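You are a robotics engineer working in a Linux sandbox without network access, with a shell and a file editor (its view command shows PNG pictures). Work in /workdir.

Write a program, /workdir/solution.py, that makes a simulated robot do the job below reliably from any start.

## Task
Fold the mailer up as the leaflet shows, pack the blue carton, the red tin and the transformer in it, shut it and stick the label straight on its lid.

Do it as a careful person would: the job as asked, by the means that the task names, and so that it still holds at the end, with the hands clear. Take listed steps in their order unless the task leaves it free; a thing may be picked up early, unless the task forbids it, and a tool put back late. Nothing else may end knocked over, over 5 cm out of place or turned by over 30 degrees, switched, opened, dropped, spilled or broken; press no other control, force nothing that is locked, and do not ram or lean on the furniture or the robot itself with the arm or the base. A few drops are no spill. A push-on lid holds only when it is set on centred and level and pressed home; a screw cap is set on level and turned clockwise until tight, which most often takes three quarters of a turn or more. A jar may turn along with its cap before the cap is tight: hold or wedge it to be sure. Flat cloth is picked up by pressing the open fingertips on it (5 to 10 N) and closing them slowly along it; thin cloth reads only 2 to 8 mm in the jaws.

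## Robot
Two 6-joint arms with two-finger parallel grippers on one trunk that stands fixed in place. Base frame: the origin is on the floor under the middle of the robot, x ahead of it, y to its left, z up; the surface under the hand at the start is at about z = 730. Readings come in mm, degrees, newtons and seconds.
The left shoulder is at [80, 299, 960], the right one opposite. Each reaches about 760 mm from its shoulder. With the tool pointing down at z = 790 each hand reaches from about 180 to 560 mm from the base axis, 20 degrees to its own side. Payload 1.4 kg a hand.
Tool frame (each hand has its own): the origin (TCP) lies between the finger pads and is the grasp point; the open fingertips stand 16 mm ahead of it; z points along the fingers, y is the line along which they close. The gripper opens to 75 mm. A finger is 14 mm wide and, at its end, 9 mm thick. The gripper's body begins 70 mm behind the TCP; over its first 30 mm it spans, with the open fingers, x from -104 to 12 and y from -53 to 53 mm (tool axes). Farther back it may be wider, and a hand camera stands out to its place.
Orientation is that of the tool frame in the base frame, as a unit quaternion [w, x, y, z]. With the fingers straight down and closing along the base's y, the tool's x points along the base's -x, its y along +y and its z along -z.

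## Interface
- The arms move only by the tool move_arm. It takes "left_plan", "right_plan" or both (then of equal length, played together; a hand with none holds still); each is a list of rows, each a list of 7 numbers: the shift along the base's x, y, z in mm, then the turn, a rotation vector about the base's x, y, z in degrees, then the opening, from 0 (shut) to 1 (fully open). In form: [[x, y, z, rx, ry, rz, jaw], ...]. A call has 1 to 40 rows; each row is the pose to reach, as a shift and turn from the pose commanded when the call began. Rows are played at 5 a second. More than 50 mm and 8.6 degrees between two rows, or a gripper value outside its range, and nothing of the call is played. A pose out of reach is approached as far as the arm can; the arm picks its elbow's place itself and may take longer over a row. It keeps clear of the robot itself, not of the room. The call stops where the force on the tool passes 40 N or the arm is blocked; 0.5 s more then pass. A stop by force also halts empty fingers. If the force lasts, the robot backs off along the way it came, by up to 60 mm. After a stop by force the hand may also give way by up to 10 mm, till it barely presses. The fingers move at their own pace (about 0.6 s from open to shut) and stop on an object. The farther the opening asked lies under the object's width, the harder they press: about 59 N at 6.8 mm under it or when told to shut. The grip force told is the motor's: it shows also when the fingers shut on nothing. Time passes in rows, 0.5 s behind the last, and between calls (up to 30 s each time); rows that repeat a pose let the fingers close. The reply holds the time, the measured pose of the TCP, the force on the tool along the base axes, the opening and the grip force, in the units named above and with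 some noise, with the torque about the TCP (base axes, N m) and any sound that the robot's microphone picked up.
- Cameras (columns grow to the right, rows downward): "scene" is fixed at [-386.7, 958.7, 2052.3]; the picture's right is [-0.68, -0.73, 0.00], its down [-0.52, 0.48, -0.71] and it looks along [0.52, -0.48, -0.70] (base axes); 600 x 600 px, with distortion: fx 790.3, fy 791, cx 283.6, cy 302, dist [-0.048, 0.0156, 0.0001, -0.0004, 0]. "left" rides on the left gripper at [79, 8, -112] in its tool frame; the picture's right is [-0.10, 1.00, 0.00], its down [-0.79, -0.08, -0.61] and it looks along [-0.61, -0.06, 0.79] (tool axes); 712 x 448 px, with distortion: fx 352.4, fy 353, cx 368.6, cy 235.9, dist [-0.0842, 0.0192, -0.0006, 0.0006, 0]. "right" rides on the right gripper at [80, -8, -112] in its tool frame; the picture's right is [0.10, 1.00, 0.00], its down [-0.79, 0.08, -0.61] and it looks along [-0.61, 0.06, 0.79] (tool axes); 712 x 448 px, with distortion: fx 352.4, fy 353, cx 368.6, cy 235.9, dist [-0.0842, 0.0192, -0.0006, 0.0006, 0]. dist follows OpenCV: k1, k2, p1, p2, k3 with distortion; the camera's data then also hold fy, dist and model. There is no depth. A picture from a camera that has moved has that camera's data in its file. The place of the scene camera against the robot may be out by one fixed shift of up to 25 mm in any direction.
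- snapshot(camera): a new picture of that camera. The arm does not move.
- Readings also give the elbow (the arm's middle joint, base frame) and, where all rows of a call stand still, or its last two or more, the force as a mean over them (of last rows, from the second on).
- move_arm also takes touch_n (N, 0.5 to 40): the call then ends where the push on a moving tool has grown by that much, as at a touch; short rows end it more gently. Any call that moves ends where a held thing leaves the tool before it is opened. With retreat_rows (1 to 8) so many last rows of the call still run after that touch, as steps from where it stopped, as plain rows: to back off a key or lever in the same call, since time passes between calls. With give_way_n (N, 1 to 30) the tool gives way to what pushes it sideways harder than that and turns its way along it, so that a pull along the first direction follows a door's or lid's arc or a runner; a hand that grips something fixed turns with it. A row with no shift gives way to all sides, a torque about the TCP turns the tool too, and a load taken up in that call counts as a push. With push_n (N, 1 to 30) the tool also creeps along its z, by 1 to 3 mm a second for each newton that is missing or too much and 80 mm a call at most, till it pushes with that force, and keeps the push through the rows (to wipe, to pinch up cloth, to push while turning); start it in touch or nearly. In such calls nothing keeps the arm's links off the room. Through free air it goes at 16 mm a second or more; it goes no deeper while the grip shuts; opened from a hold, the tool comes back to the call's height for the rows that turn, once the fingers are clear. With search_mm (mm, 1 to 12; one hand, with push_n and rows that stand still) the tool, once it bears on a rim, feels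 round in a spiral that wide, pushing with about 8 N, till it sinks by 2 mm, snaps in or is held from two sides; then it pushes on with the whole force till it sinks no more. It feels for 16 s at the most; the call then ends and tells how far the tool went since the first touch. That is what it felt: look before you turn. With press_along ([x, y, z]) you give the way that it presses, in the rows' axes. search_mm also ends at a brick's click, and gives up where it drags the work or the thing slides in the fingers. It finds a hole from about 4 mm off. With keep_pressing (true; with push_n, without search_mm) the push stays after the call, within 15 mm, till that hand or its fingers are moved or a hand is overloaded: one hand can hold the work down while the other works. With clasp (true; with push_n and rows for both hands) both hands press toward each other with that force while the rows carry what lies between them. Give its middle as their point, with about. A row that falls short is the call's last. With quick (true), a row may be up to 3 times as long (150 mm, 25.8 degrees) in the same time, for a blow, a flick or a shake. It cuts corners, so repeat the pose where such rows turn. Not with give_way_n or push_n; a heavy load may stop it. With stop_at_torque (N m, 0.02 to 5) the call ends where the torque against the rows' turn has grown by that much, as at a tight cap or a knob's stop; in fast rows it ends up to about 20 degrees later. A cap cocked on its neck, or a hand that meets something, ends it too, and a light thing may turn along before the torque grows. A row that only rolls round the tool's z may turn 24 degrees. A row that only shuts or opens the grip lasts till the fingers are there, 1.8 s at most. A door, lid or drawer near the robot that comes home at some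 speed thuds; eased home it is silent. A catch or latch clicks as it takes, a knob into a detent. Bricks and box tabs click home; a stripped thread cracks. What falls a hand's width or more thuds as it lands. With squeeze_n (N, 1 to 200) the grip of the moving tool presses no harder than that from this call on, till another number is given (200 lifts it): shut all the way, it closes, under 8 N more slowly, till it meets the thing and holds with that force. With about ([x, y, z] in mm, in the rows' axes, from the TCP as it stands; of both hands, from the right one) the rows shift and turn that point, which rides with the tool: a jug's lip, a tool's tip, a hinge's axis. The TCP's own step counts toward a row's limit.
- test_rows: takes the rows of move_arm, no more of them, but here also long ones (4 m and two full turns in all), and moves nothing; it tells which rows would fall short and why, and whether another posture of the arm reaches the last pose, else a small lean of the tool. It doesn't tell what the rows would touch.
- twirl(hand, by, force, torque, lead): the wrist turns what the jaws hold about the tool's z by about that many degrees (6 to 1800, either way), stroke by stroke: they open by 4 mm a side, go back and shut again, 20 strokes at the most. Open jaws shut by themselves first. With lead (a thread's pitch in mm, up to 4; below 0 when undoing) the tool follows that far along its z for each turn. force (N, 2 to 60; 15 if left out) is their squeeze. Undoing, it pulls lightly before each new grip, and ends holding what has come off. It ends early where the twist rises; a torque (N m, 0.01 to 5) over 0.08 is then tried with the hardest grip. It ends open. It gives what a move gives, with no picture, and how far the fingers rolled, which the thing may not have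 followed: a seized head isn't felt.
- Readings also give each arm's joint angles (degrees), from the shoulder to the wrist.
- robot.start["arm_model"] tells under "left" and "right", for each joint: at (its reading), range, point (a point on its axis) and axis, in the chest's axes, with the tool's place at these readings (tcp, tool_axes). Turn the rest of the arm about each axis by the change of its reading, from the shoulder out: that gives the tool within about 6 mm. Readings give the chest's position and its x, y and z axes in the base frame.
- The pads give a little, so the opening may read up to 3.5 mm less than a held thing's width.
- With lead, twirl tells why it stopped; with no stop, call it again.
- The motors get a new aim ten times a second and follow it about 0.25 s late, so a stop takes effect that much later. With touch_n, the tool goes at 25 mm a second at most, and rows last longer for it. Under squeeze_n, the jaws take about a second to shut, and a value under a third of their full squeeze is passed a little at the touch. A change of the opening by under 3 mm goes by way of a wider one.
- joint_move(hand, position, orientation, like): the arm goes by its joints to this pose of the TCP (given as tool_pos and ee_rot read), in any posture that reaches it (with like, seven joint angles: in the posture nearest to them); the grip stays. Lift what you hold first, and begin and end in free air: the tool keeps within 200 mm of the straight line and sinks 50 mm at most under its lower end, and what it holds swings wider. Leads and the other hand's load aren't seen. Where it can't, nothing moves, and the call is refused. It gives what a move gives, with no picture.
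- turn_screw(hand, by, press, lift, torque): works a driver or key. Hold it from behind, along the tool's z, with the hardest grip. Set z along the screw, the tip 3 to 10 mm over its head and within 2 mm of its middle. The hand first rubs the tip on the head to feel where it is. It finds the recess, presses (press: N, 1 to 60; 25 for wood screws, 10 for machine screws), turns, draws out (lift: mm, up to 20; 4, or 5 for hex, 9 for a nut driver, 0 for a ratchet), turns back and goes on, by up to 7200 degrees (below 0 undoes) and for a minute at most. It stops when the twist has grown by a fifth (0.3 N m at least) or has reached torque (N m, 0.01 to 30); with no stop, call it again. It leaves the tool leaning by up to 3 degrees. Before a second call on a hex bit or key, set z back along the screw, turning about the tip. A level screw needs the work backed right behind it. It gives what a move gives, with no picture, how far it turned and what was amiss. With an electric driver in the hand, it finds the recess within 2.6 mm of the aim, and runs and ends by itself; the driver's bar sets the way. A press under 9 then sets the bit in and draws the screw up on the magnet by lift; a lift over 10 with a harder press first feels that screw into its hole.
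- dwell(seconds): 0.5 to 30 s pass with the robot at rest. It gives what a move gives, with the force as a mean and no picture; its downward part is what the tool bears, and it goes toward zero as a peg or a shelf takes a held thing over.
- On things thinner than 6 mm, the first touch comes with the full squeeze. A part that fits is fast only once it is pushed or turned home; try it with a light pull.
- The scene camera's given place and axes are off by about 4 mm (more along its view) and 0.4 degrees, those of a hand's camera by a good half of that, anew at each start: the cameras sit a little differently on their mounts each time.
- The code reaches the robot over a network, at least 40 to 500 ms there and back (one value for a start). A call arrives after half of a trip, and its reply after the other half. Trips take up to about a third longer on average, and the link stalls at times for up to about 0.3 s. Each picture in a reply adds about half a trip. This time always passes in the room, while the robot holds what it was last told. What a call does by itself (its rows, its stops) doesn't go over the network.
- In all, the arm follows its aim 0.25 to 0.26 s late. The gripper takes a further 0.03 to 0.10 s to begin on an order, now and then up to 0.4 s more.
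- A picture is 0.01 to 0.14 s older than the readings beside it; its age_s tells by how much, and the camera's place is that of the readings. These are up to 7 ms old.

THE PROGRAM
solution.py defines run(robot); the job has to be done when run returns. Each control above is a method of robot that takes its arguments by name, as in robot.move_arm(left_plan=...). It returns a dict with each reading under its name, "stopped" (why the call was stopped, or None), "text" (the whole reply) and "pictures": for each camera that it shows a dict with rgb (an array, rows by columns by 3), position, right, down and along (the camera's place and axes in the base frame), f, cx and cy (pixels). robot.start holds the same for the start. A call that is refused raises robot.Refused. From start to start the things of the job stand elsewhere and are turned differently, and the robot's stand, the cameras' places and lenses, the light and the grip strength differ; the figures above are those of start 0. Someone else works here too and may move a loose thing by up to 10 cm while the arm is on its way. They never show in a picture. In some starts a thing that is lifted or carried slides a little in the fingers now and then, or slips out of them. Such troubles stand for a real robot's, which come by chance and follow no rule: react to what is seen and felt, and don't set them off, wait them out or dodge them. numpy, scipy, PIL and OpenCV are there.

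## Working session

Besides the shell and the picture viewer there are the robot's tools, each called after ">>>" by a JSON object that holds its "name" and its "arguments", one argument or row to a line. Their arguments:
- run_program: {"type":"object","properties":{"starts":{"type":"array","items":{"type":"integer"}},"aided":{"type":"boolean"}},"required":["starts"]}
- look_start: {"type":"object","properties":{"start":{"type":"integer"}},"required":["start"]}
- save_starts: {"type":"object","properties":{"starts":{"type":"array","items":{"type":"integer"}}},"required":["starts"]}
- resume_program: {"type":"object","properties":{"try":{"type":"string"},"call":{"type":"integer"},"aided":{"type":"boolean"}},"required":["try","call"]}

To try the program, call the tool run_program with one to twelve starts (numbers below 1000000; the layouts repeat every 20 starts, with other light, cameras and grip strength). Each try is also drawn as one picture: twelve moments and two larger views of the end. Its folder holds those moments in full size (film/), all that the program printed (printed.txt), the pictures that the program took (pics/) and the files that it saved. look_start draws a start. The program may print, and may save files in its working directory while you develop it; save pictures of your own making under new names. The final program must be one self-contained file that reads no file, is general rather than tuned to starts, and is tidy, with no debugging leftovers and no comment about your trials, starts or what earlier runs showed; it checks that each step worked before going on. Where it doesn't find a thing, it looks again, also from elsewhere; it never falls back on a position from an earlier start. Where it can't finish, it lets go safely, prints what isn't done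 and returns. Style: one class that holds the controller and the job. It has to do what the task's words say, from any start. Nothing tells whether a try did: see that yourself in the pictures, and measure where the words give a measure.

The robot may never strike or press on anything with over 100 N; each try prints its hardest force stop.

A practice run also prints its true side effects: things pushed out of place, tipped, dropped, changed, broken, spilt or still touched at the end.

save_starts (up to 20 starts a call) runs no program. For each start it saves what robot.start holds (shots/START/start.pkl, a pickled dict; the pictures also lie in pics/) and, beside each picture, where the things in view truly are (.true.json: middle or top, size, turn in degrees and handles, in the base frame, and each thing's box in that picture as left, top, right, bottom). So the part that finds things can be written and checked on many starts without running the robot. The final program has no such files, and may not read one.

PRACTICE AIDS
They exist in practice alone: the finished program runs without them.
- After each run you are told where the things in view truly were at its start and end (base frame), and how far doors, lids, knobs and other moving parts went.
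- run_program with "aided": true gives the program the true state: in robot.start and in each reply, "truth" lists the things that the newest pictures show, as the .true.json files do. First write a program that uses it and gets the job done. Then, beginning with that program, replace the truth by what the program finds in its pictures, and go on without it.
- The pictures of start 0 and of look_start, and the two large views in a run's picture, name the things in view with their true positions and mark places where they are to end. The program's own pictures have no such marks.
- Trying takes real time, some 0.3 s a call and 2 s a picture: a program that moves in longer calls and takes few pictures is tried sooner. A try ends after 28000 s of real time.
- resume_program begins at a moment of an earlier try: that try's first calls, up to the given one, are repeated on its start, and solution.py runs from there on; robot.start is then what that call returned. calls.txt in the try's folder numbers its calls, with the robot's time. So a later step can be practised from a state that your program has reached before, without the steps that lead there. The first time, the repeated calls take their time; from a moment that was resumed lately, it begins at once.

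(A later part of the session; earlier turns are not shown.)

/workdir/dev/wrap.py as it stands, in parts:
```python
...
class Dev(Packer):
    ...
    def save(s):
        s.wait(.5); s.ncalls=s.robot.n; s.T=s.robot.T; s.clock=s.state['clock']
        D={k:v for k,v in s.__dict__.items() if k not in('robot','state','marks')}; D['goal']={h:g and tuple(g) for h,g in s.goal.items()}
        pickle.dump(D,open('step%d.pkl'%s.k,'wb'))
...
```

```bash
cd /workdir && cat src/c_vision.py
```

```text
    # ---- cameras

    @staticmethod
    def white_balance(rgb):
        """The gains that give the green mat its usual colour."""
        ratios = np.log((rgb[:200] + 8.0) / (rgb[:200, :, 1:2] + 8.0)).reshape(-1, 3)
        mat = np.median(ratios[ratios[:, 0] < np.percentile(ratios[:, 0], 6) + 0.08], 0)
        return np.exp(np.clip([-0.21, 0, -0.11] - mat, -0.12, 0.12))

    def look(self, camera):
        """A view taken once the picture stands still, since the hand may come to rest later than its readings."""
        details = []
        for _ in range(6):
            picture = self.robot.snapshot(camera=camera)["pictures"][camera]
            green = np.log(picture["rgb"][:200, :, 1] + 8.0)
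            details.append((cv2.GaussianBlur(green, (0, 0), 1.5) - cv2.GaussianBlur(green, (0, 0), 5)).ravel())
            if len(details) > 1 and np.corrcoef(details[-2:])[0, 1] > 0.9:
                break
            self.wait(0.5)
        return self.view(camera, picture)

    def view(self, camera, picture):
        """A picture with its lens, its corrected pose and its colour measures."""
        rgb = (picture["rgb"] * self.balance[camera]).astype(np.float32)
        red, green, blue = np.log(rgb + 8).transpose(2, 0, 1)
        axes = np.array([picture["right"], picture["down"], picture["along"]]).T
        view = dict(
            camera=camera, rgb=rgb, dist=np.array(picture["dist"], float),
            focal=np.array([picture["f"], picture.get("fy", picture["f"])]),
            centre=np.array([picture["cx"], picture["cy"]]),
            pos=np.array(picture["position"], float), rot=Rotation.from_matrix(axes).as_matrix(),
            redness=red - green, brownness=np.minimum(red - green, np.maximum(green - blue - 0.1, 0)),
            warmth=rgb[..., 0] - 0.5 * (rgb[..., 1] + rgb[..., 2]))
        view["card"] = (view["brownness"] > 0.14).astype(np.float32) - (view["brownness"] < -0.1)
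        if camera in HANDS:
            view["q"] = self.joints(camera)
            pos, rot = self.chain(camera, view["q"])[:2]
            view["mount"] = rot.T @ (view["pos"] - pos), rot.T @ view["rot"]
            view["pos"], view["rot"] = self.camera_pose(view)
        return view

    def camera_pose(self, view, error=None):
        error = self.error[view["camera"]] if error is None else error
        pos, rot = self.true_pose(view["camera"], view["q"], error)
        offset, axes = view["mount"]
        return pos + rot @ (offset + error[12:15]), rot @ self.turn(*error[15:18]) @ axes

    @staticmethod
    def project(view, points, pose=None):
        pos, rot = pose or (view["pos"], view["rot"])
        c = (np.asarray(points, float) - pos) @ rot
        x, y = (np.clip(c[..., i] / np.maximum(c[..., 2], 1e-3), -9, 9) for i in (0, 1))
        k1, k2, p1, p2, k3 = view["dist"]
        r2 = np.minimum(x * x + y * y, 3.0)
        gain = 1 + r2 * (k1 + r2 * (k2 + r2 * k3))
        u = x * gain + 2 * p1 * x * y + p2 * (r2 + 2 * x * x)
        v = y * gain + p1 * (r2 + 2 * y * y) + 2 * p2 * x * y
        return np.stack([u, v], -1) * view["focal"] + view["centre"]

    @staticmethod
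    def sample(image, pixels):
        pixels = np.clip(pixels, -99, 9999).astype(np.float32)
        return cv2.remap(image, pixels[..., 0], pixels[..., 1], cv2.INTER_LINEAR)

    @staticmethod
    def hull_mask(view, shapes):
        """The pixels that the convex shapes around these sets of pixels cover."""
        mask = np.zeros(view["card"].shape, np.uint8)
        for pixels in shapes:
            cv2.fillConvexPoly(mask, cv2.convexHull(np.round(8 * pixels.reshape(-1, 2)).astype(np.int32)), 1, shift=3)
        return mask

    def plan_view(self, view, image, xs, ys, z):
        """The picture as seen from above, on a grid in the level plane at height z."""
        x, y = np.meshgrid(xs, ys, indexing="ij")
        return self.sample(image, self.project(view, np.stack([x, y, np.full(x.shape, z)], -1)))

    def gaze(self, target, rot, distance):
        """The waypoint from which a hand's camera sees the target just beyond the fingertips."""
        return Waypoint(target - rot @ (np.array([79, 0, -112]) + distance * np.array([-0.42, 0, 0.91])), rot, WIDE)

    def peek(self, hand, target, distances, but=None):
        """A view of a target, from a place where the hand has room and nothing stands in between."""
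        boxes, side = self.obstacles(but), SIDE[hand]

        def room_of(waypoint):
            ray = waypoint.pos + waypoint.rot @ [79, 0, -112] - target
            sight = np.c_[target + np.outer(np.linspace(50 / np.linalg.norm(ray), 1, 12), ray), np.full(12, 22)]
            room = self.room(hand, waypoint, boxes, 36)
            return min(room if room > 3 else room - 100, self.gap(sight, boxes))

        goals = (self.gaze(target, self.turn(z=side * yaw) @ self.tilt(pitch, 0, 0), distance)
                 for pitch, distance, yaw in product((-8, -25, -42), distances, (0, -30, 30, -60, 60, -90)))
        self.travel(hand, self.best(goals, room_of, enough=8)[1], hold=1)
        return self.look(hand)

    # ---- seeing the mailer

    def outline_marks(self):
        """Points along each panel's outline on the flat blank: panel, place, and the directions along and out."""
        marks = []
        for index, panel in enumerate(PANELS.values()):
            outline = np.c_[panel.outline, np.zeros(len(panel.outline))]
            for a, b in zip(outline, np.roll(outline, -1, 0)):
                along, count = self.unit(b - a), int(np.linalg.norm(b - a) / 5)
                out = np.cross(along, [0, 0, 1])
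                out *= np.sign(out @ (a - outline.mean(0)))
                marks += [(index, a + (k + 0.5) / count * (b - a), along, out) for k in range(count)]
        return [np.array(column) for column in zip(*marks)]

    def folded(self, panels, points, box, folds):
        """Where points of the flat blank, each on the panel of its index, are in the room."""
        rots, shifts = map(np.array, zip(*self.frames(folds).values()))
        return self.placed(np.einsum("nij,...nj->...ni", rots[panels], points) + shifts[panels], box)

    def silhouette(self, view, box, folds, pose=None):
        shapes = []
        for (rot, shift), panel in zip(self.frames(folds).values(), PANELS.values()):
            corners = np.array([(*p, z) for z in (0, CARD) for p in panel.outline])
            corners = np.vstack([corners, (corners + np.roll(corners, 1, 0)) / 2])
            shapes.append(self.project(view, self.placed(corners @ rot.T + shift, box), pose))
        return self.hull_mask(view, shapes)

    def edges(self, view, box, folds, reach, pose=None):
        """Where card meets mat near the model's silhouette: panels, blank points, pixels and their normals."""
        panels, points, along, out = self.marks
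        pixels, ahead, outside, upper = self.project(view, self.folded(
            panels, np.array([points, points + along, points + out, points + [0, 0, CARD]]), box, folds), pose)
        across = self.unit(ahead - pixels)[:, ::-1] * [1, -1]
        across *= np.sign(np.sum(across * (outside - pixels), 1))[:, None]
        top = np.sum(across * (upper - pixels), 1) > 0
        pixels, points = np.where(top[:, None], upper, pixels), points + np.outer(top, [0, 0, CARD])
        covered = self.sample(self.silhouette(view, box, folds, pose), pixels + np.multiply.outer([2.5, 8], across))
        keep = ~covered.any(0) & np.all((pixels > 8) & (pixels < np.subtract(view["card"].shape[::-1], 8)), axis=1)
        keep[0] = True
        panels, points, pixels, across = panels[keep], points[keep], pixels[keep], across[keep]
        steps = np.arange(-reach - 6, reach + 6.01, 0.5)
        grid = pixels[:, None] + steps[None, :, None] * across[:, None]
        brown, warm = (sum(self.sample(view[key], grid + k * across[:, None, ::-1] * [1, -1]) for k in (-1, 0, 1)) / 3
                       for key in ("brownness", "warmth"))
        i = np.arange(12, len(steps) - 12)
        drop = warm[:, i - 2] - warm[:, i + 2]
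        score = drop * ((brown[:, i - 6] > 0.12) & (np.minimum(brown[:, i + 8], brown[:, i + 12]) < -0.08))
        rows, peak = np.arange(len(points)), np.clip(score.argmax(1), 1, len(i) - 2)
        before, best, after = (drop[rows, peak + k] for k in (-1, 0, 1))
        shift = steps[i][peak] + np.clip((before - after) / np.minimum(before - 2 * best + after, -1e-6), -2, 2) / 4
        good = score[rows, peak] > 5
        return panels[good], points[good], (pixels + shift[:, None] * across)[good], across[good]

    def misfit(self, view, edges, box, folds, pose=None):
        panels, points, found, across = edges
        return np.sum((self.project(view, self.folded(panels, points, box, folds), pose) - found) * across, 1)

    def fit_mailer(self, views, box, loose):
        """The mailer's place and its loose folds that fit the views best, and the number of edge points that agree."""
        start = np.r_[box, [self.folds[name] for name in loose]]
        spread = np.r_[30, 30, 15, np.full(len(loose), 4.0)]
        x, agree = start, 0

        def folds_at(x):
            return {**self.folds, **dict(zip(loose, np.maximum(x[3:], -3)))}

        for reach in (30, 20, 12, 7, 4):
            edges = [self.edges(view, x[:3], folds_at(x), reach) for view in views]
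            fit = least_squares(lambda x: np.concatenate(
                [self.misfit(v, e, x[:3], folds_at(x)) for v, e in zip(views, edges)] + [(x - start) / spread]),
                x, loss="cauchy", f_scale=max(1.0, reach / 5), max_nfev=12)
            x, agree = fit.x, np.sum(np.abs(fit.fun[:-len(x)]) < 1.8)
            x[2:] -= 360 * np.round((x - start)[2:] / 360)
        return x[:3], folds_at(x), agree

    def likeness(self, view, box, folds):
        """How well the view shows card just inside the model's silhouette and mat just outside."""
        mask, kernel = self.silhouette(view, box, folds), np.ones((17, 17), np.uint8)
        return np.sum(view["card"] * (2.0 * mask - cv2.erode(mask, kernel) - cv2.dilate(mask, kernel)))

    def lookout(self, hand):
        return self.at([-20, SIDE[hand] * 230, 170], self.tilt(0, SIDE[hand] * 22, SIDE[hand] * -90), WIDE)

    def locate(self, loose=()):
        """Looks at the mailer from beside it and updates its place and the folds named; returns the views."""
        for enough in (220, 220, 120):
            self.both(lambda h: self.via(h, self.lookout(h).rot, WIDE) + [self.lookout(h)], hold=1)
            self.resync()
            views = [self.look(h) for h in HANDS]
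            rough = self.fit_mailer(views, self.box, loose)[0]
            box, folds, agree = self.fit_mailer(views, rough, loose)
            if agree >= enough:
                self.box, self.folds = box, folds
                return views
            around = [self.box + [x, y, 0] for x in range(-108, 109, 12) for y in range(-108, 109, 12)]
            self.box = max(around, key=lambda box: sum(self.likeness(v, box, self.folds) for v in views))
        raise self.Failed("the mailer is not seen in the shape that it should have")

    def support(self, views, folds, rather_than):
        """From -1 to 1, how far the views speak for some fold angles and against others."""
        votes = pixels = 0
        for view in views:
            one, other = (self.silhouette(view, self.box, {**self.folds, **f}).astype(int) for f in (folds, rather_than))
            votes += np.sum(view["card"] * (one - other))
            pixels += np.sum(np.abs(view["card"] * (one - other)))
        return votes / (pixels + 100)

    # ---- seeing the goods and the label

    @staticmethod
    def colour(view, name):
        """From -1 to 1, how much each pixel looks like a colour."""
        if name not in view:
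            red, green, blue = np.log(view["rgb"] + 8).transpose(2, 0, 1)
            grey = np.minimum(0.13 - np.abs(red - green - 0.03), 0.16 - np.abs(blue - green + 0.04))
            if name == "white":
                mat = np.median(green[view["card"] < 0]) if (view["card"] < 0).any() else 4.6
                grey = np.minimum(grey, green - mat - 0.25)
            margin = {"blue": np.minimum(blue - green - 0.12, blue - red - 0.24), "grey": 2 * grey, "white": 2 * grey,
                      "red": np.minimum(red - green - 0.42, red + blue - 2 * green - 0.24),
                      "yellow": np.minimum(green - blue - 0.6, 3 * green - blue - 2 * red - 0.3)}[name]
            size = 9 if name in ("white", "red") else 5
            share = cv2.morphologyEx(np.clip(margin / 0.1, -1, 1), cv2.MORPH_CLOSE, np.ones((size, size), np.uint8))
            view[name] = cv2.GaussianBlur(share, (0, 0), 0.7) * (0.6 if name == "grey" else 1)
        return view[name]

    def spot(self, view, colour, z, near, reach):
        """The middle of the largest patch of a colour around a place, or None."""
        xs, ys = (np.arange(-reach, reach, 2.0) + middle for middle in near[:2])
        plan = (self.plan_view(view, self.colour(view, colour), xs, ys, z) > 0.3).astype(np.uint8)
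        plan[xs > self.home[0] + 370] = 0
        plan[:, ys > self.home[1] + 410] = 0
        plan = cv2.morphologyEx(plan, cv2.MORPH_OPEN, np.ones((2, 2), np.uint8))
        _, labels, _, middles = cv2.connectedComponentsWithStats(cv2.morphologyEx(plan, cv2.MORPH_CLOSE, np.ones((15, 15), np.uint8)))
        areas = np.bincount(labels.ravel(), plan.ravel())
        if areas.max() < 35:
            return None
        j, i = middles[areas.argmax()]
        return np.array([xs[0] + 2 * i, ys[0] + 2 * j, z])

    def see_bench(self, view):
        """Measures how far to the left of the flat mailer the bench's wooden edge overhangs the table."""
        xs, ys = np.arange(40, 200.0), np.arange(364, 415.0)
        wood = np.median(self.plan_view(view, view["redness"], self.home[0] + xs, self.home[1] + ys, BOARD_Z + 86), 0) > 0.15
        solid = np.convolve(wood, np.ones(12), "valid") == 12
        if solid.any():
            self.bench = ys[solid.argmax()]

    def attitude(self, pose):
        """The orientation in a thing's pose: x, y, z, yaw, and its tip about the room's x and y."""
        return self.turn(pose[4], pose[5]) @ self.turn(z=pose[3])

    def agreement(self, view, parts, pose):
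        """The sum over a thing's drawn pixels of how well their colours agree with the view, and their weight."""
        rot = self.attitude(pose)
        solids = [(part, part.corners @ rot.T + pose[:3]) for part in parts]
        solids.sort(key=lambda solid: (solid[0].layer, -np.linalg.norm(solid[1].mean(0) - view["pos"])))
        shapes = [self.project(view, corners) for _, corners in solids]
        low, high = (np.clip(end, 0, view["card"].shape[::-1]).astype(int) for end in (
            np.vstack(shapes).min(0) - 1, np.vstack(shapes).max(0) + 2))
        if min(high - low) < 3:
            return 0.0, 0.0
        drawn, weight = np.zeros((2, *(high - low)[::-1]), np.float32)
        for (part, _), pixels in zip(solids, shapes):
            fine = np.zeros(3 * np.array(drawn.shape), np.float32)
            cv2.fillConvexPoly(fine, cv2.convexHull(np.round(24 * (pixels - low) + 8).astype(np.int32)), 1, shift=3)
            cover = cv2.resize(fine, drawn.shape[::-1], interpolation=cv2.INTER_AREA)
            drawn += cover * (self.colour(view, part.colour)[low[1]:high[1], low[0]:high[0]] - drawn)
            weight += cover * ((0.6 if part.colour == "grey" else 1) - weight)
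        return drawn.sum(), weight.sum()

    def fit_thing(self, views, parts, pose, spread, yaws=(0,)):
        """The pose near a given one in which a thing's drawing agrees best with the views, and how well, up to 1."""
        random, spread = np.random.default_rng(0), np.array(spread, float)
        weight = np.array([0, 0, 1, 0, 1, 1]) / (spread + 1e-6)

        def cost(trial):
            return 4 * np.sum(((trial - pose) * weight) ** 2) - sum(self.agreement(v, parts, trial)[0] for v in views)

        def refine(mean, spread, rounds, count):
            for _ in range(rounds):
                best = np.array(sorted(mean + spread * random.standard_normal((count, 6)), key=cost)[:count // 5])
                mean, spread = best.mean(0), 0.6 * spread + 0.4 * np.sqrt(np.mean((best - mean) ** 2, 0))
            return mean

        rough = min((refine(pose + [0, 0, 0, yaw, 0, 0], spread, 5, 25) for yaw in yaws), key=cost)
        found = refine(rough, 0.6 * spread, 16, 40)
        score, weight_of_pixels = np.transpose([self.agreement(v, parts, found) for v in views])
        return found, np.min(score / (weight_of_pixels + 100))

    # ---- calibration, with the flat blank as the target

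    def spot_blank(self, views):
        """A rough place of the flat blank: the best match of its shape, card inside, mat around."""
        cell = 4.0
        xs, ys = np.arange(0, 950, cell), np.arange(-350, 600, cell)
        evidence = sum(np.clip(self.plan_view(v, v["redness"], xs, ys, BOARD_Z + CARD) / 0.2, -1, 1) for v in views)
        best = (-np.inf, None)
        for yaw in range(-30, 31, 3):
            shape, kernel = np.zeros((130, 140), np.uint8), np.ones((11, 11), np.uint8)
            for panel in PANELS.values():
                corners = np.array(panel.outline) @ self.turn(z=yaw)[:2, :2].T / cell + [45, 70]
                cv2.fillPoly(shape, [np.round(corners[:, ::-1]).astype(np.int32)], 1)
            rim, ring = shape - cv2.erode(shape, kernel), cv2.dilate(shape, kernel) - shape
            score = cv2.matchTemplate(evidence, (rim / rim.sum() - ring / ring.sum()).astype(np.float32), cv2.TM_CCORR)
            i, j = np.unravel_index(score.argmax(), score.shape)
            best = max(best, (score[i, j], (xs[i + 45], ys[j + 70], float(yaw))))
        return np.array(best[1])

    def match_blank(self, view):
        """Adds the blank's edges to a view whose pose is only roughly known; tells whether enough of them agree."""
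        pos, rot = view["pos"], view["rot"]
        for reach in (30, 20, 12, 6, 3):
            edges = self.edges(view, self.box, {}, reach, (pos, rot))
            if len(edges[0]) < 40:
                return False
            pull = np.repeat([1, 3], 3) * (0.01 if reach < 10 else 0.1)
            fit = least_squares(
                lambda x: np.r_[self.misfit(view, edges, self.box, {}, (pos + x[:3], self.turn(*x[3:]) @ rot)), x * pull],
                np.zeros(6), loss="cauchy", f_scale=max(0.5, reach / 5))
            pos, rot = pos + fit.x[:3], self.turn(*fit.x[3:]) @ rot
        close = np.abs(fit.fun[:-6]) < 1.2
        view["edges"] = [part[close] for part in edges]
        return close.sum() >= 50 and close.mean() > 0.7

    def fingertips_seen(self, views):
        """The two open fingertips in a hand's pictures, where they stand still against card and mat."""
        colour = np.mean([np.linalg.norm(v["rgb"] - v["rgb"].mean(2, keepdims=True), axis=2)
                          + 0.3 * v["rgb"].mean(2) for v in views], 0).astype(np.float32)
        found = []
        for near in self.project(views[0], FINGERTIPS, views[0]["mount"]):
            u, v = np.meshgrid(near[0] + np.arange(-28, 28, 0.25), near[1] + np.arange(-22, 40, 0.25))
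            patch = self.sample(colour, np.stack([u, v], -1))
            finger, beyond = np.percentile(patch[-40:], 15), np.median(patch[:24])
            _, labels, stats, _ = cv2.connectedComponentsWithStats((patch < (finger + beyond) / 2).astype(np.uint8))
            if len(stats) < 2 or beyond < 1.5 * finger:
                return None
            mask = labels == 1 + stats[1:, cv2.CC_STAT_AREA].argmax()
            end = mask & (v < v[mask].min() + 4)
            found.append([u[end].mean(), v[end].mean()])
        return np.array(found)

    def fit_arms(self, views):
        """Fits both arms' errors and the blank's place to the matched views; returns each view's misfit."""
        spread = np.repeat([0.4, 3, 8, 0.3, 1.5, 0.25, 3], 3)
        prior = np.r_[spread, spread, 100, 100, 30]
        centre = np.r_[np.zeros(42), self.box]
        own = {h: [v for v in views if v["camera"] == h] for h in HANDS}
        tips = {h: self.fingertips_seen(own[h]) if len(own[h]) > 3 else None for h in HANDS}

        def errors(x):
            return {"left": x[:21], "right": x[21:42]}

        def of_views(x):
            for view in views:
                _, points, found, across = view["edges"]
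                pixels = self.project(view, self.placed(points, x[42:]), self.camera_pose(view, errors(x)[view["camera"]]))
                yield np.sum((pixels - found) * across, 1) / np.sqrt(len(points))

        def of_tips(x):
            for hand, error in errors(x).items():
                if tips[hand] is not None:
                    offset, axes = own[hand][0]["mount"]
                    mount = offset + error[12:15], self.turn(*error[15:18]) @ axes
                    yield 0.7 * (self.project(own[hand][0], FINGERTIPS, mount) - tips[hand]).ravel()

        fit = least_squares(lambda x: np.concatenate([*of_views(x), *of_tips(x), 0.25 * (x - centre) / prior]),
                            np.r_[self.error["left"], self.error["right"], self.box], x_scale=prior, max_nfev=12)
        self.error, self.box = errors(fit.x), fit.x[42:]
        self.goal = dict.fromkeys(HANDS)
        return np.array([np.linalg.norm(r) for r in of_views(fit.x)])

    def study_blank(self, hand, views):
        """Adds views of the blank from many postures of one arm."""
        side = SIDE[hand]
        for yaw, pitch, roll, ahead, distance in (
                (0, 10, 0, 10, 320), (-40, 5, 0, 20, 290), (-80, -5, 0, 20, 260), (-90, -22, 0, 10, 300), (-90, -45, 10, 20, 290),
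                (-50, -30, -20, 60, 240),
                (0, -20, -25, 90, 240), (35, 0, -30, 30, 260), (0, 15, 10, 0, 230), (-30, 0, 25, 20, 250),
                (0, -30, 0, 130, 230)):
            rot = self.turn(z=side * yaw) @ self.tilt(pitch, -side * roll, 0)
            goals = (self.gaze(self.placed([ahead - back, side * (20 + back), 0]), rot, distance) for back in range(0, 81, 20))
            goal = next((g for g in goals if self.posture(hand, g.pos, g.rot)[1] > 3), None)
            if goal:
                self.go(hand, [goal], hold=1)
                view = self.look(hand)
                if self.match_blank(view):
                    views.append(view)
                    if sum(v["camera"] == hand for v in views) in (1, 3):
                        self.fit_arms(views)
        self.go(hand, [self.parked(hand)])

    def calibrate(self):
        """Finds the blank, and from views of it how the arms' readings differ from their true poses."""
        first = [self.view(camera, picture) for camera, picture in self.robot.start["pictures"].items()]
        self.both(lambda hand: [self.parked(hand)])
        for _ in range(3):
            self.box, views = self.spot_blank(first), []
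            for hand in HANDS:
                self.study_blank(hand, views)
            if all(sum(v["camera"] == h for v in views) >= 5 for h in HANDS) and self.fit_arms(views).max() < 3:
                self.home = self.box.copy()
                return
            self.error = {h: np.zeros(21) for h in HANDS}
            self.both(lambda hand: [self.gaze(np.array([400.0, 50 + SIDE[hand] * 150, BOARD_Z]), DOWN, 380)], hold=1)
            first = [self.look(camera) for camera in ("scene", *HANDS)]
            self.both(lambda hand: [self.parked(hand)])
        raise self.Failed("the flat mailer was not found")
```

```bash
cd /workdir && python3 - <<'E'
from PIL import Image
ims=[Image.open(f'runs/114_start{s}/pics/{n}.png').convert('RGB').crop((130,0,600,330)) for s,n in ((66,'397_left'),(66,'400_right'),(66,'426_right'),(72,'365_left'),(72,'368_right'),(72,'393_right'))]
W=Image.new('RGB',(1410,660))
for i,im in enumerate(ims): W.paste(im,((i%3)*470,(i//3)*330))
W.save('pics/m.png')
E
for r in runs/113_start* runs/110_start*; do echo -n "$r "; grep -E " stow:(18|19|20|21|22) " $r/log.txt | grep -oE "stow:[0-9]+|F\([^)]*\)" | tr '\n' ' ' | sed 's/stow://g'; echo; done
```

```text
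runs/113_start54 18 F(-1,0,1) 18 F(-3,2,-0) 18 F(-3,1,0) 19 F(-0,-1,1) 20 F(-2,1,1) 21 F(1,-0,-2) 18 F(-1,1,0) 18 F(-2,2,0) 19 F(-1,2,1) 20 F(-2,1,4) 21 F(1,-0,-1) 18 F(-1,1,0) 18 F(-1,1,-3) 19 F(-0,0,1) 20 F(-1,2,-0) 21 F(0,-0,-2) 
runs/113_start55 18 F(0,0,1) 19 F(1,-1,1) 20 F(-0,0,0) 21 F(-0,-1,-1) 18 F(-1,0,-0) 18 F(-2,1,0) 19 F(-1,-1,2) 20 F(-4,2,7) 21 F(2,-0,-1) 18 F(-2,-0,1) 18 F(1,-0,-3) 19 F(-0,0,1) 20 F(-2,0,2) 21 F(0,0,-0) 18 F(-0,0,0) 19 F(-1,1,-0) 20 F(-2,2,0) 21 F(0,0,-1) 
runs/113_start63 18 F(-0,-0,1) 18 F(-1,1,0) 18 F(-2,2,0) 19 F(-1,1,1) 20 F(-2,0,0) 21 F(1,-0,-1) 18 F(-0,0,0) 18 F(-2,2,0) 19 F(0,-1,1) 20 F(-5,1,6) 21 F(2,-2,-1) 18 F(0,-0,0) 18 F(-1,-0,-0) 19 F(0,0,-1) 20 F(-2,2,-0) 21 F(-1,1,-2) 
runs/113_start65 18 F(-1,0,1) 18 F(-1,1,-1) 19 F(-2,1,2) 20 F(-1,-1,1) 21 F(-0,1,-2) 18 F(-1,-0,2) 18 F(-2,2,-0) 18 F(-2,1,-0) 19 F(-1,-0,1) 20 F(-5,1,9) 21 F(2,-0,-1) 18 F(0,-0,-0) 18 F(-2,2,-1) 19 F(-1,2,0) 20 F(-1,1,0) 21 F(1,0,-2) 
runs/113_start67 18 F(0,0,1) 18 F(-2,2,0) 18 F(-2,0,-0) 19 F(0,-1,1) 20 F(-2,1,1) 21 F(-0,-0,-3) 18 F(-0,-0,1) 18 F(-2,2,-0) 19 F(-0,0,0) 20 F(-2,2,2) 21 F(2,-2,-1) 18 F(0,-0,1) 18 F(-1,1,-1) 19 F(-1,0,1) 20 F(-5,0,8) 21 F(0,1,-2) 18 F(-0,-1,-1) 18 F(-1,2,0) 19 F(0,1,0) 20 F(-3,2,1) 21 F(0,-1,-1) 
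runs/113_start69 18 F(-2,2,1) 18 F(-2,0,-0) 19 F(-2,1,1) 20 F(-0,1,0) 21 F(-1,1,-2) 18 F(-0,-1,1) 18 F(-1,2,1) 19 F(0,0,1) 20 F(-3,1,2) 21 F(-0,2,-2) 18 F(-0,-0,-0) 18 F(-2,3,0) 18 F(-1,1,-2) 19 F(-0,-1,0) 20 F(-3,2,-2) 21 F(1,-1,-3) 
runs/113_start71 18 F(-0,-1,1) 18 F(-1,1,-1) 19 F(-1,-0,1) 20 F(-2,1,1) 21 F(1,-0,-2) 18 F(-0,0,1) 18 F(-0,1,-0) 19 F(-0,1,1) 20 F(-0,1,2) 21 F(1,0,-2) 18 F(0,1,-0) 18 F(-2,1,-1) 18 F(-1,1,-2) 19 F(-3,2,11) 20 F(-5,2,10) 21 F(0,1,-2) 18 F(-1,0,-0) 18 F(-1,-0,-1) 19 F(0,0,0) 20 F(-3,2,3) 21 F(1,-1,-1) 
runs/113_start74 18 F(-1,0,1) 19 F(-1,0,1) 20 F(-1,0,0) 21 F(1,0,-1) 18 F(1,-0,1) 18 F(-2,1,0) 18 F(-2,1,-0) 19 F(-1,-1,1) 20 F(-4,2,5) 21 F(1,0,-2) 18 F(-1,0,0) 19 F(-2,0,1) 20 F(-2,1,-1) 21 F(1,-1,-1) 
runs/113_start76 18 F(-0,-0,1) 19 F(-2,1,1) 20 F(-6,4,9) 21 F(1,0,-2) 18 F(-0,0,0) 18 F(-1,1,-1) 18 F(-1,1,-1) 19 F(0,-0,1) 20 F(-1,2,2) 21 F(0,-0,-2) 18 F(0,-0,0) 18 F(-1,1,-1) 19 F(0,1,-0) 20 F(-0,0,-0) 21 F(1,-1,-0) 
runs/113_start77 18 F(-1,1,1) 18 F(-1,1,2) 18 F(-2,0,-0) 19 F(-1,0,2) 20 F(-3,1,4) 21 F(0,1,-1) 18 F(-0,0,1) 18 F(-2,0,-1) 19 F(1,-0,1) 20 F(-2,0,1) 21 F(2,-1,-1) 18 F(-0,-1,-0) 18 F(-2,1,-1) 18 F(-1,0,-2) 19 F(-2,1,0) 20 F(-2,1,-0) 21 F(2,0,-1) 
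runs/113_start79 18 F(0,0,0) 18 F(-0,1,-0) 19 F(0,-1,2) 20 F(-2,1,1) 21 F(-0,-0,-2) 18 F(-1,0,0) 18 F(-2,0,0) 18 F(-2,0,-1) 19 F(0,-2,0) 20 F(-1,1,0) 21 F(0,0,-2) 18 F(-1,-0,0) 18 F(-2,2,-2) 18 F(-2,2,-0) 19 F(1,0,-1) 20 F(-3,0,2) 21 F(0,-1,-2) 
runs/113_start88 18 F(1,0,0) 18 F(-2,2,0) 18 F(-2,2,-0) 19 F(-0,1,1) 20 F(-2,2,1) 21 F(1,0,-2) 18 F(-1,-1,1) 18 F(-1,2,0) 19 F(-0,0,2) 20 F(-3,0,5) 21 F(1,-1,-1) 18 F(-2,2,-0) 18 F(-1,1,-2) 19 F(-0,-0,1) 20 F(-2,2,-1) 21 F(-1,0,-2) 
runs/110_start52 18 F(1,-0,1) 18 F(-1,0,-0) 19 F(-0,-1,1) 20 F(-2,-0,1) 21 F(0,0,-2) 18 F(-0,-0,1) 18 F(-2,0,0) 19 F(-1,0,1) 20 F(-3,0,2) 21 F(1,0,-2) 18 F(-1,0,0) 18 F(-2,2,-1) 18 F(-2,2,-1) 19 F(0,-0,0) 20 F(-2,1,0) 21 F(-0,0,-1) 
runs/110_start53 18 F(-0,0,0) 19 F(-0,-0,1) 20 F(-2,1,0) 21 F(1,-1,-2) 18 F(-1,0,1) 18 F(-1,0,1) 18 F(-1,1,-0) 19 F(0,-1,0) 20 F(-5,1,10) 21 F(-0,0,-1) 18 F(-1,0,0) 18 F(-2,2,-1) 18 F(-2,1,-2) 19 F(-1,0,0) 20 F(-1,1,-0) 21 F(-0,-0,-3) 
runs/110_start54 18 F(-1,1,1) 18 F(-3,1,0) 19 F(-0,-0,2) 20 F(-2,-0,2) 21 F(0,1,-0) 18 F(-0,-0,1) 18 F(-2,2,0) 19 F(-0,-0,1) 20 F(-5,1,6) 21 F(0,0,-2) 18 F(0,-0,1) 19 F(-0,-0,1) 20 F(-2,2,-1) 21 F(1,-1,-1) 
runs/110_start55 18 F(-0,-1,1) 18 F(-1,2,1) 19 F(0,0,1) 20 F(-4,2,7) 21 F(1,1,-2) 18 F(-1,0,1) 18 F(-1,0,-1) 18 F(-1,0,-1) 19 F(-1,0,0) 20 F(-2,0,0) 21 F(0,0,-2) 18 F(-0,-0,0) 18 F(2,1,-2) 19 F(0,0,2) 20 F(-3,-0,4) 21 F(0,1,-2) 18 F(-1,-1,1) 18 F(-1,3,-0) 19 F(-0,0,0) 20 F(-1,1,-1) 21 F(0,0,-1) 
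runs/110_start56 18 F(-1,0,0) 18 F(3,-2,-2) 19 F(-2,1,1) 20 F(-1,1,0) 21 F(3,-2,-0) 18 F(-2,1,1) 18 F(-1,2,-0) 19 F(-0,0,0) 20 F(-5,1,5) 21 F(1,-1,-1) 18 F(1,-1,0) 18 F(2,-2,-3) 18 F(2,-2,-2) 19 F(0,-1,0) 20 F(-2,2,-0) 21 F(1,0,-1) 
runs/110_start57 18 F(-1,-0,1) 18 F(1,-0,-2) 18 F(-0,0,-2) 19 F(1,-1,2) 20 F(-2,1,1) 21 F(0,0,-2) 18 F(-2,1,1) 18 F(-2,1,-0) 18 F(-2,1,-0) 19 F(-1,0,1) 20 F(-6,1,8) 21 F(1,0,-3) 18 F(1,0,0) 18 F(-2,0,-1) 18 F(-2,0,-2) 19 F(-1,0,0) 20 F(-2,-0,0) 21 F(2,-0,-2) 
runs/110_start58 18 F(-1,1,-0) 18 F(-2,3,0) 18 F(-2,3,-0) 19 F(0,-1,1) 20 F(-2,1,1) 21 F(3,-3,-1) 18 F(-1,1,1) 18 F(-1,2,-1) 19 F(-0,1,1) 20 F(-3,1,1) 21 F(2,-3,-0) 18 F(-1,-0,-0) 18 F(-2,0,-1) 19 F(-3,-0,8) 20 F(-6,-0,8) 21 F(1,0,-0) 18 F(0,-0,-0) 18 F(-2,2,0) 19 F(-1,0,-0) 20 F(-2,2,-1) 21 F(0,-1,-2) 
runs/110_start59 18 F(-0,1,0) 18 F(-1,0,0) 19 F(-0,0,2) 20 F(-2,1,2) 21 F(1,-0,-2) 18 F(-1,0,1) 18 F(-2,2,1) 18 F(-2,0,-0) 19 F(-0,0,1) 20 F(-1,0,0) 21 F(-0,0,-2) 18 F(-0,-1,-0) 18 F(-2,0,-1) 19 F(0,0,0) 20 F(-2,0,-1) 21 F(0,0,-1) 
runs/110_start60 18 F(-0,-0,1) 18 F(-2,0,1) 19 F(0,-1,1) 20 F(-2,-0,1) 21 F(-0,1,-2) 18 F(0,-1,1) 18 F(-0,-1,0) 19 F(-0,-0,1) 20 F(-4,1,5) 21 F(1,1,-2) 18 F(-1,-0,-1) 18 F(-2,1,-0) 19 F(-0,-0,0) 20 F(-2,-0,-0) 21 F(-0,0,-2) 
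runs/110_start61 18 F(-1,0,1) 19 F(-1,1,2) 20 F(-3,2,3) 21 F(1,-1,-1) 18 F(-2,1,1) 18 F(-1,1,0) 19 F(-1,-1,1) 20 F(-7,2,10) 21 F(1,-1,-1) 18 F(-1,-1,-1) 18 F(-2,-1,-0) 19 F(-0,-0,-1) 20 F(-2,2,1) 21 F(1,0,-2) 
runs/110_start62 18 F(0,1,2) 18 F(-2,0,-0) 18 F(-2,2,0) 19 F(-0,-0,0) 20 F(1,-2,-2) 21 F(2,-1,-1) 18 F(1,-1,-1) 18 F(-2,1,-0) 19 F(-1,0,0) 20 F(-2,1,2) 21 F(1,1,-2) 18 F(-0,0,1) 18 F(-2,2,-2) 19 F(1,-0,1) 20 F(-1,2,-1) 21 F(1,-0,-2) 
runs/110_start68 18 F(-0,-0,0) 18 F(-2,1,0) 19 F(-0,1,1) 20 F(-3,1,4) 21 F(1,-0,-2) 18 F(1,1,1) 18 F(-2,1,-0) 19 F(-0,-1,1) 20 F(-4,2,6) 21 F(1,1,-3) 18 F(-0,0,-1) 18 F(-0,0,-1) 19 F(-2,1,1) 20 F(-3,2,4) 21 F(0,-0,-1) 
```

View /workdir/pics/m.png

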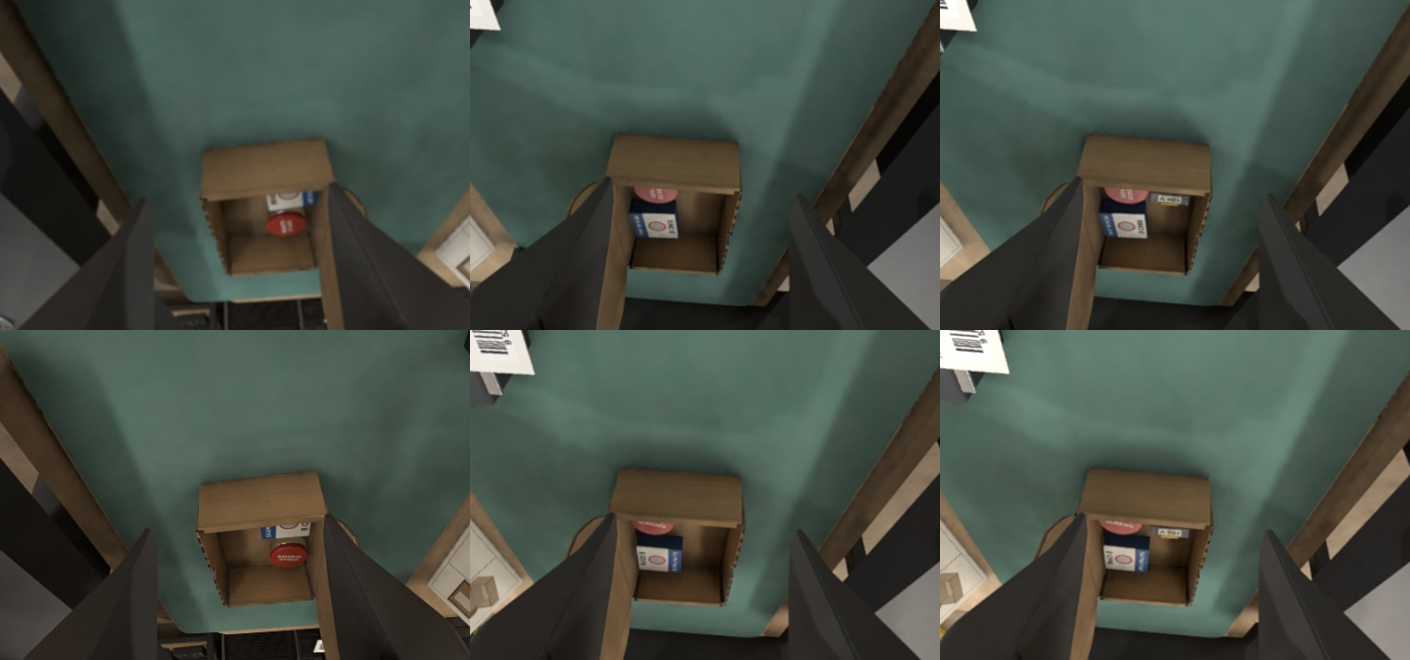

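```bash
cd /workdir && for s in 91 95 96; do echo "== $s"; python3 - $s <<'E'
import sys
L=[l.split() for l in open(f'/workdir/runs/114_start{sys.argv[1]}/calls.txt')]
t=0;o=''
for n,c,_,k in L:
    c=float(c);d=c-t;t=c
    if int(n)<280: continue
    o+={'move_arm':f' {d:.0f}','snapshot':'S','dwell':'' if d<3.5 else f' D{d:.0f}','joint_move':f' [J{n}@{c:.0f}]'}[k]
print(o)
E
done; ls runs/114_start95/pics/*.png | sed 's/.*\///;s/.png//' | sed -n '85,200p' | tr '\n' ' '; echo;  ls runs/114_start91/pics/*.png | sed 's/.*\///;s/.png//' | sed -n '85,200p' | tr '\n' ' '
```

```text
== 91
S 7 1 1SS 4 3 2 7 2 1 2 2 3 4 1SSSS 7 2 1SS 3 3 2 6 1 2 2 4 5 1SSSS 6 1SS 4 3 2 6 1 1 2 2 4 5 1SSSS 36 1SS 4 9SS 36 2 1 1SS 4 3 2 2 1 1 2 2 4 5 1SSSS 36 1SS 4 10SS 36 1 1SS 4 8SS 38 1 1SS 5 3 2 2 1 1 2 2 4 5 1SSSS 36 1 1SS 3 9SS 6 3 2 6 3 3SSSS 4 2 3 3 2SSSS 4 2 4 2 2 D5 2 3SSSS 4 1 1 1 1 3 3 2 1 2 1 1 2 1 2 D7 2 D31 2SSSS 6SS 6 1 1 2 3 3 2SS 3 1 1 1 1 4 4 2 3 3 3 2SSSS 6 6 9 2 9 2 9 2 1 7SSSS 6
== 95
SS 3SS 6 2SS 4 3 2 3 1 1 2 2 3 4 1SSSS 8 1 1SS 4 3 2 4 4 6SS 2SS 3 1 1SS 3 3 2 5 1 1 2 2 3 5 1 [J345@734] [J346@735]SSSS 10 2SS 4 3 2 6 1 1 1 2 2 3 4 1 [J370@785] [J371@786]SSSS 5SS 5 2 1SS 4 3 2 4 2 3SS 2SS 7 1 1SS 4 3 2 4 2 1 2 2 4 5 1 [J418@871] [J419@872]SSSS 4 3 2 6 3 3SSSS 4 2 2 4 2SSSS 4 3 4 2 2 1 1 1 1 1 1 1 1 1 D5 2 3SSSS 4 2 2 2 2 1 1 D5 2 3SSSS 4 1 1 3 3 2 2 2 1 2 2 1 2 D7 2 D31 3SSSS 6SS 6 2 1 1 1 2 4 3 2SS 3 1 1 1 1 4 4 2 3 3 3 2SSSS 6 6 9 2 9 2 9 2 1 7SSSS 7
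== 96
S 3SS 6 1 1 1SS 4 2 2 6 1 2 1 2 4 1SSSS 8 1 1SS 3 3 2 7 1 2 1 3 5 1SSSS 4 1 1 1SS 4 3 2 5 1 1 1 2 1 2 4 1SSSS 5 2 2 6 2 2SSSS 4 2 2 3 2SSSS 4 2 4 2 1 1 1 1 1 D5 2 3SSSS 4 1 1 1 1 2 2 2 1 2 1 1 1 1 2 D7 2 D30 2SSSS 5SS 6 1 1 1 2 3 2 2SSS 3 1 1 1 4 4 1 2 3 3 2SSSS 6 6 9 2 9 2 9 2 1 6SSSS 6
310_left 312_left 314_left 316_left 318_left 321_left 323_left 325_left 327_left 329_left 331_left 334_left 336_left 349_left 351_left 352_right 354_right 358_left 360_left 368_left 370_left 372_left 374_left 378_left 380_left 395_left 397_left 398_right 400_right 404_left 406_left 421_left 423_left 424_right 427_right 429_left 431_left 435_left 437_left 444_left 446_left 448_left 450_left 455_left 457_left 471_left 473_left 474_right 476_right 484_left 486_left 487_right 489_right 496_left 498_left 499_right 501_right 520_left 522_left 523_right 525_right 537_left 539_left 540_right 542_right 561_left 563_left 564_right 566_right 568_right 570_right 580_left 582_left 596_left 598_left 599_right 601_right 613_left 615_left 616_right 618_right 
311_left 313_left 315_left 317_left 319_left 322_left 324_left 328_left 330_left 343_left 345_left 346_right 348_right 352_left 354_left 366_left 368_left 369_right 371_right 374_left 377_left 389_left 391_left 392_right 394_right 398_left 400_left 403_left 405_left 411_left 413_left 425_left 427_left 428_right 430_right 434_left 436_left 439_left 441_left 446_left 448_left 451_left 453_left 458_left 460_left 472_left 474_left 475_right 477_right 482_left 484_left 487_left 489_left 496_left 498_left 499_right 501_right 509_left 511_left 512_right 514_right 523_left 525_left 526_right 528_right 549_left 551_left 552_right 554_right 556_right 558_right 567_left 569_left 582_left 584_left 585_right 587_right 599_left 601_left 602_right 604_right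 
```

```bash
cd /workdir && python3 - <<'E'
from PIL import Image, ImageDraw
names=['391_left','394_right','400_left','405_left','427_left','430_right','436_left','441_left','474_left','477_right','484_left','489_left']
W=Image.new('RGB',(4*400,3*300))
for i,n in enumerate(names):
    im=Image.open(f'runs/114_start91/pics/{n}.png').convert('RGB').crop((160,20,560,320)); ImageDraw.Draw(im).text((5,5),n,fill='yellow')
    W.paste(im,((i%4)*400,(i//4)*300))
W.save('pics/m.png')
E
```

```text
(no output)
```

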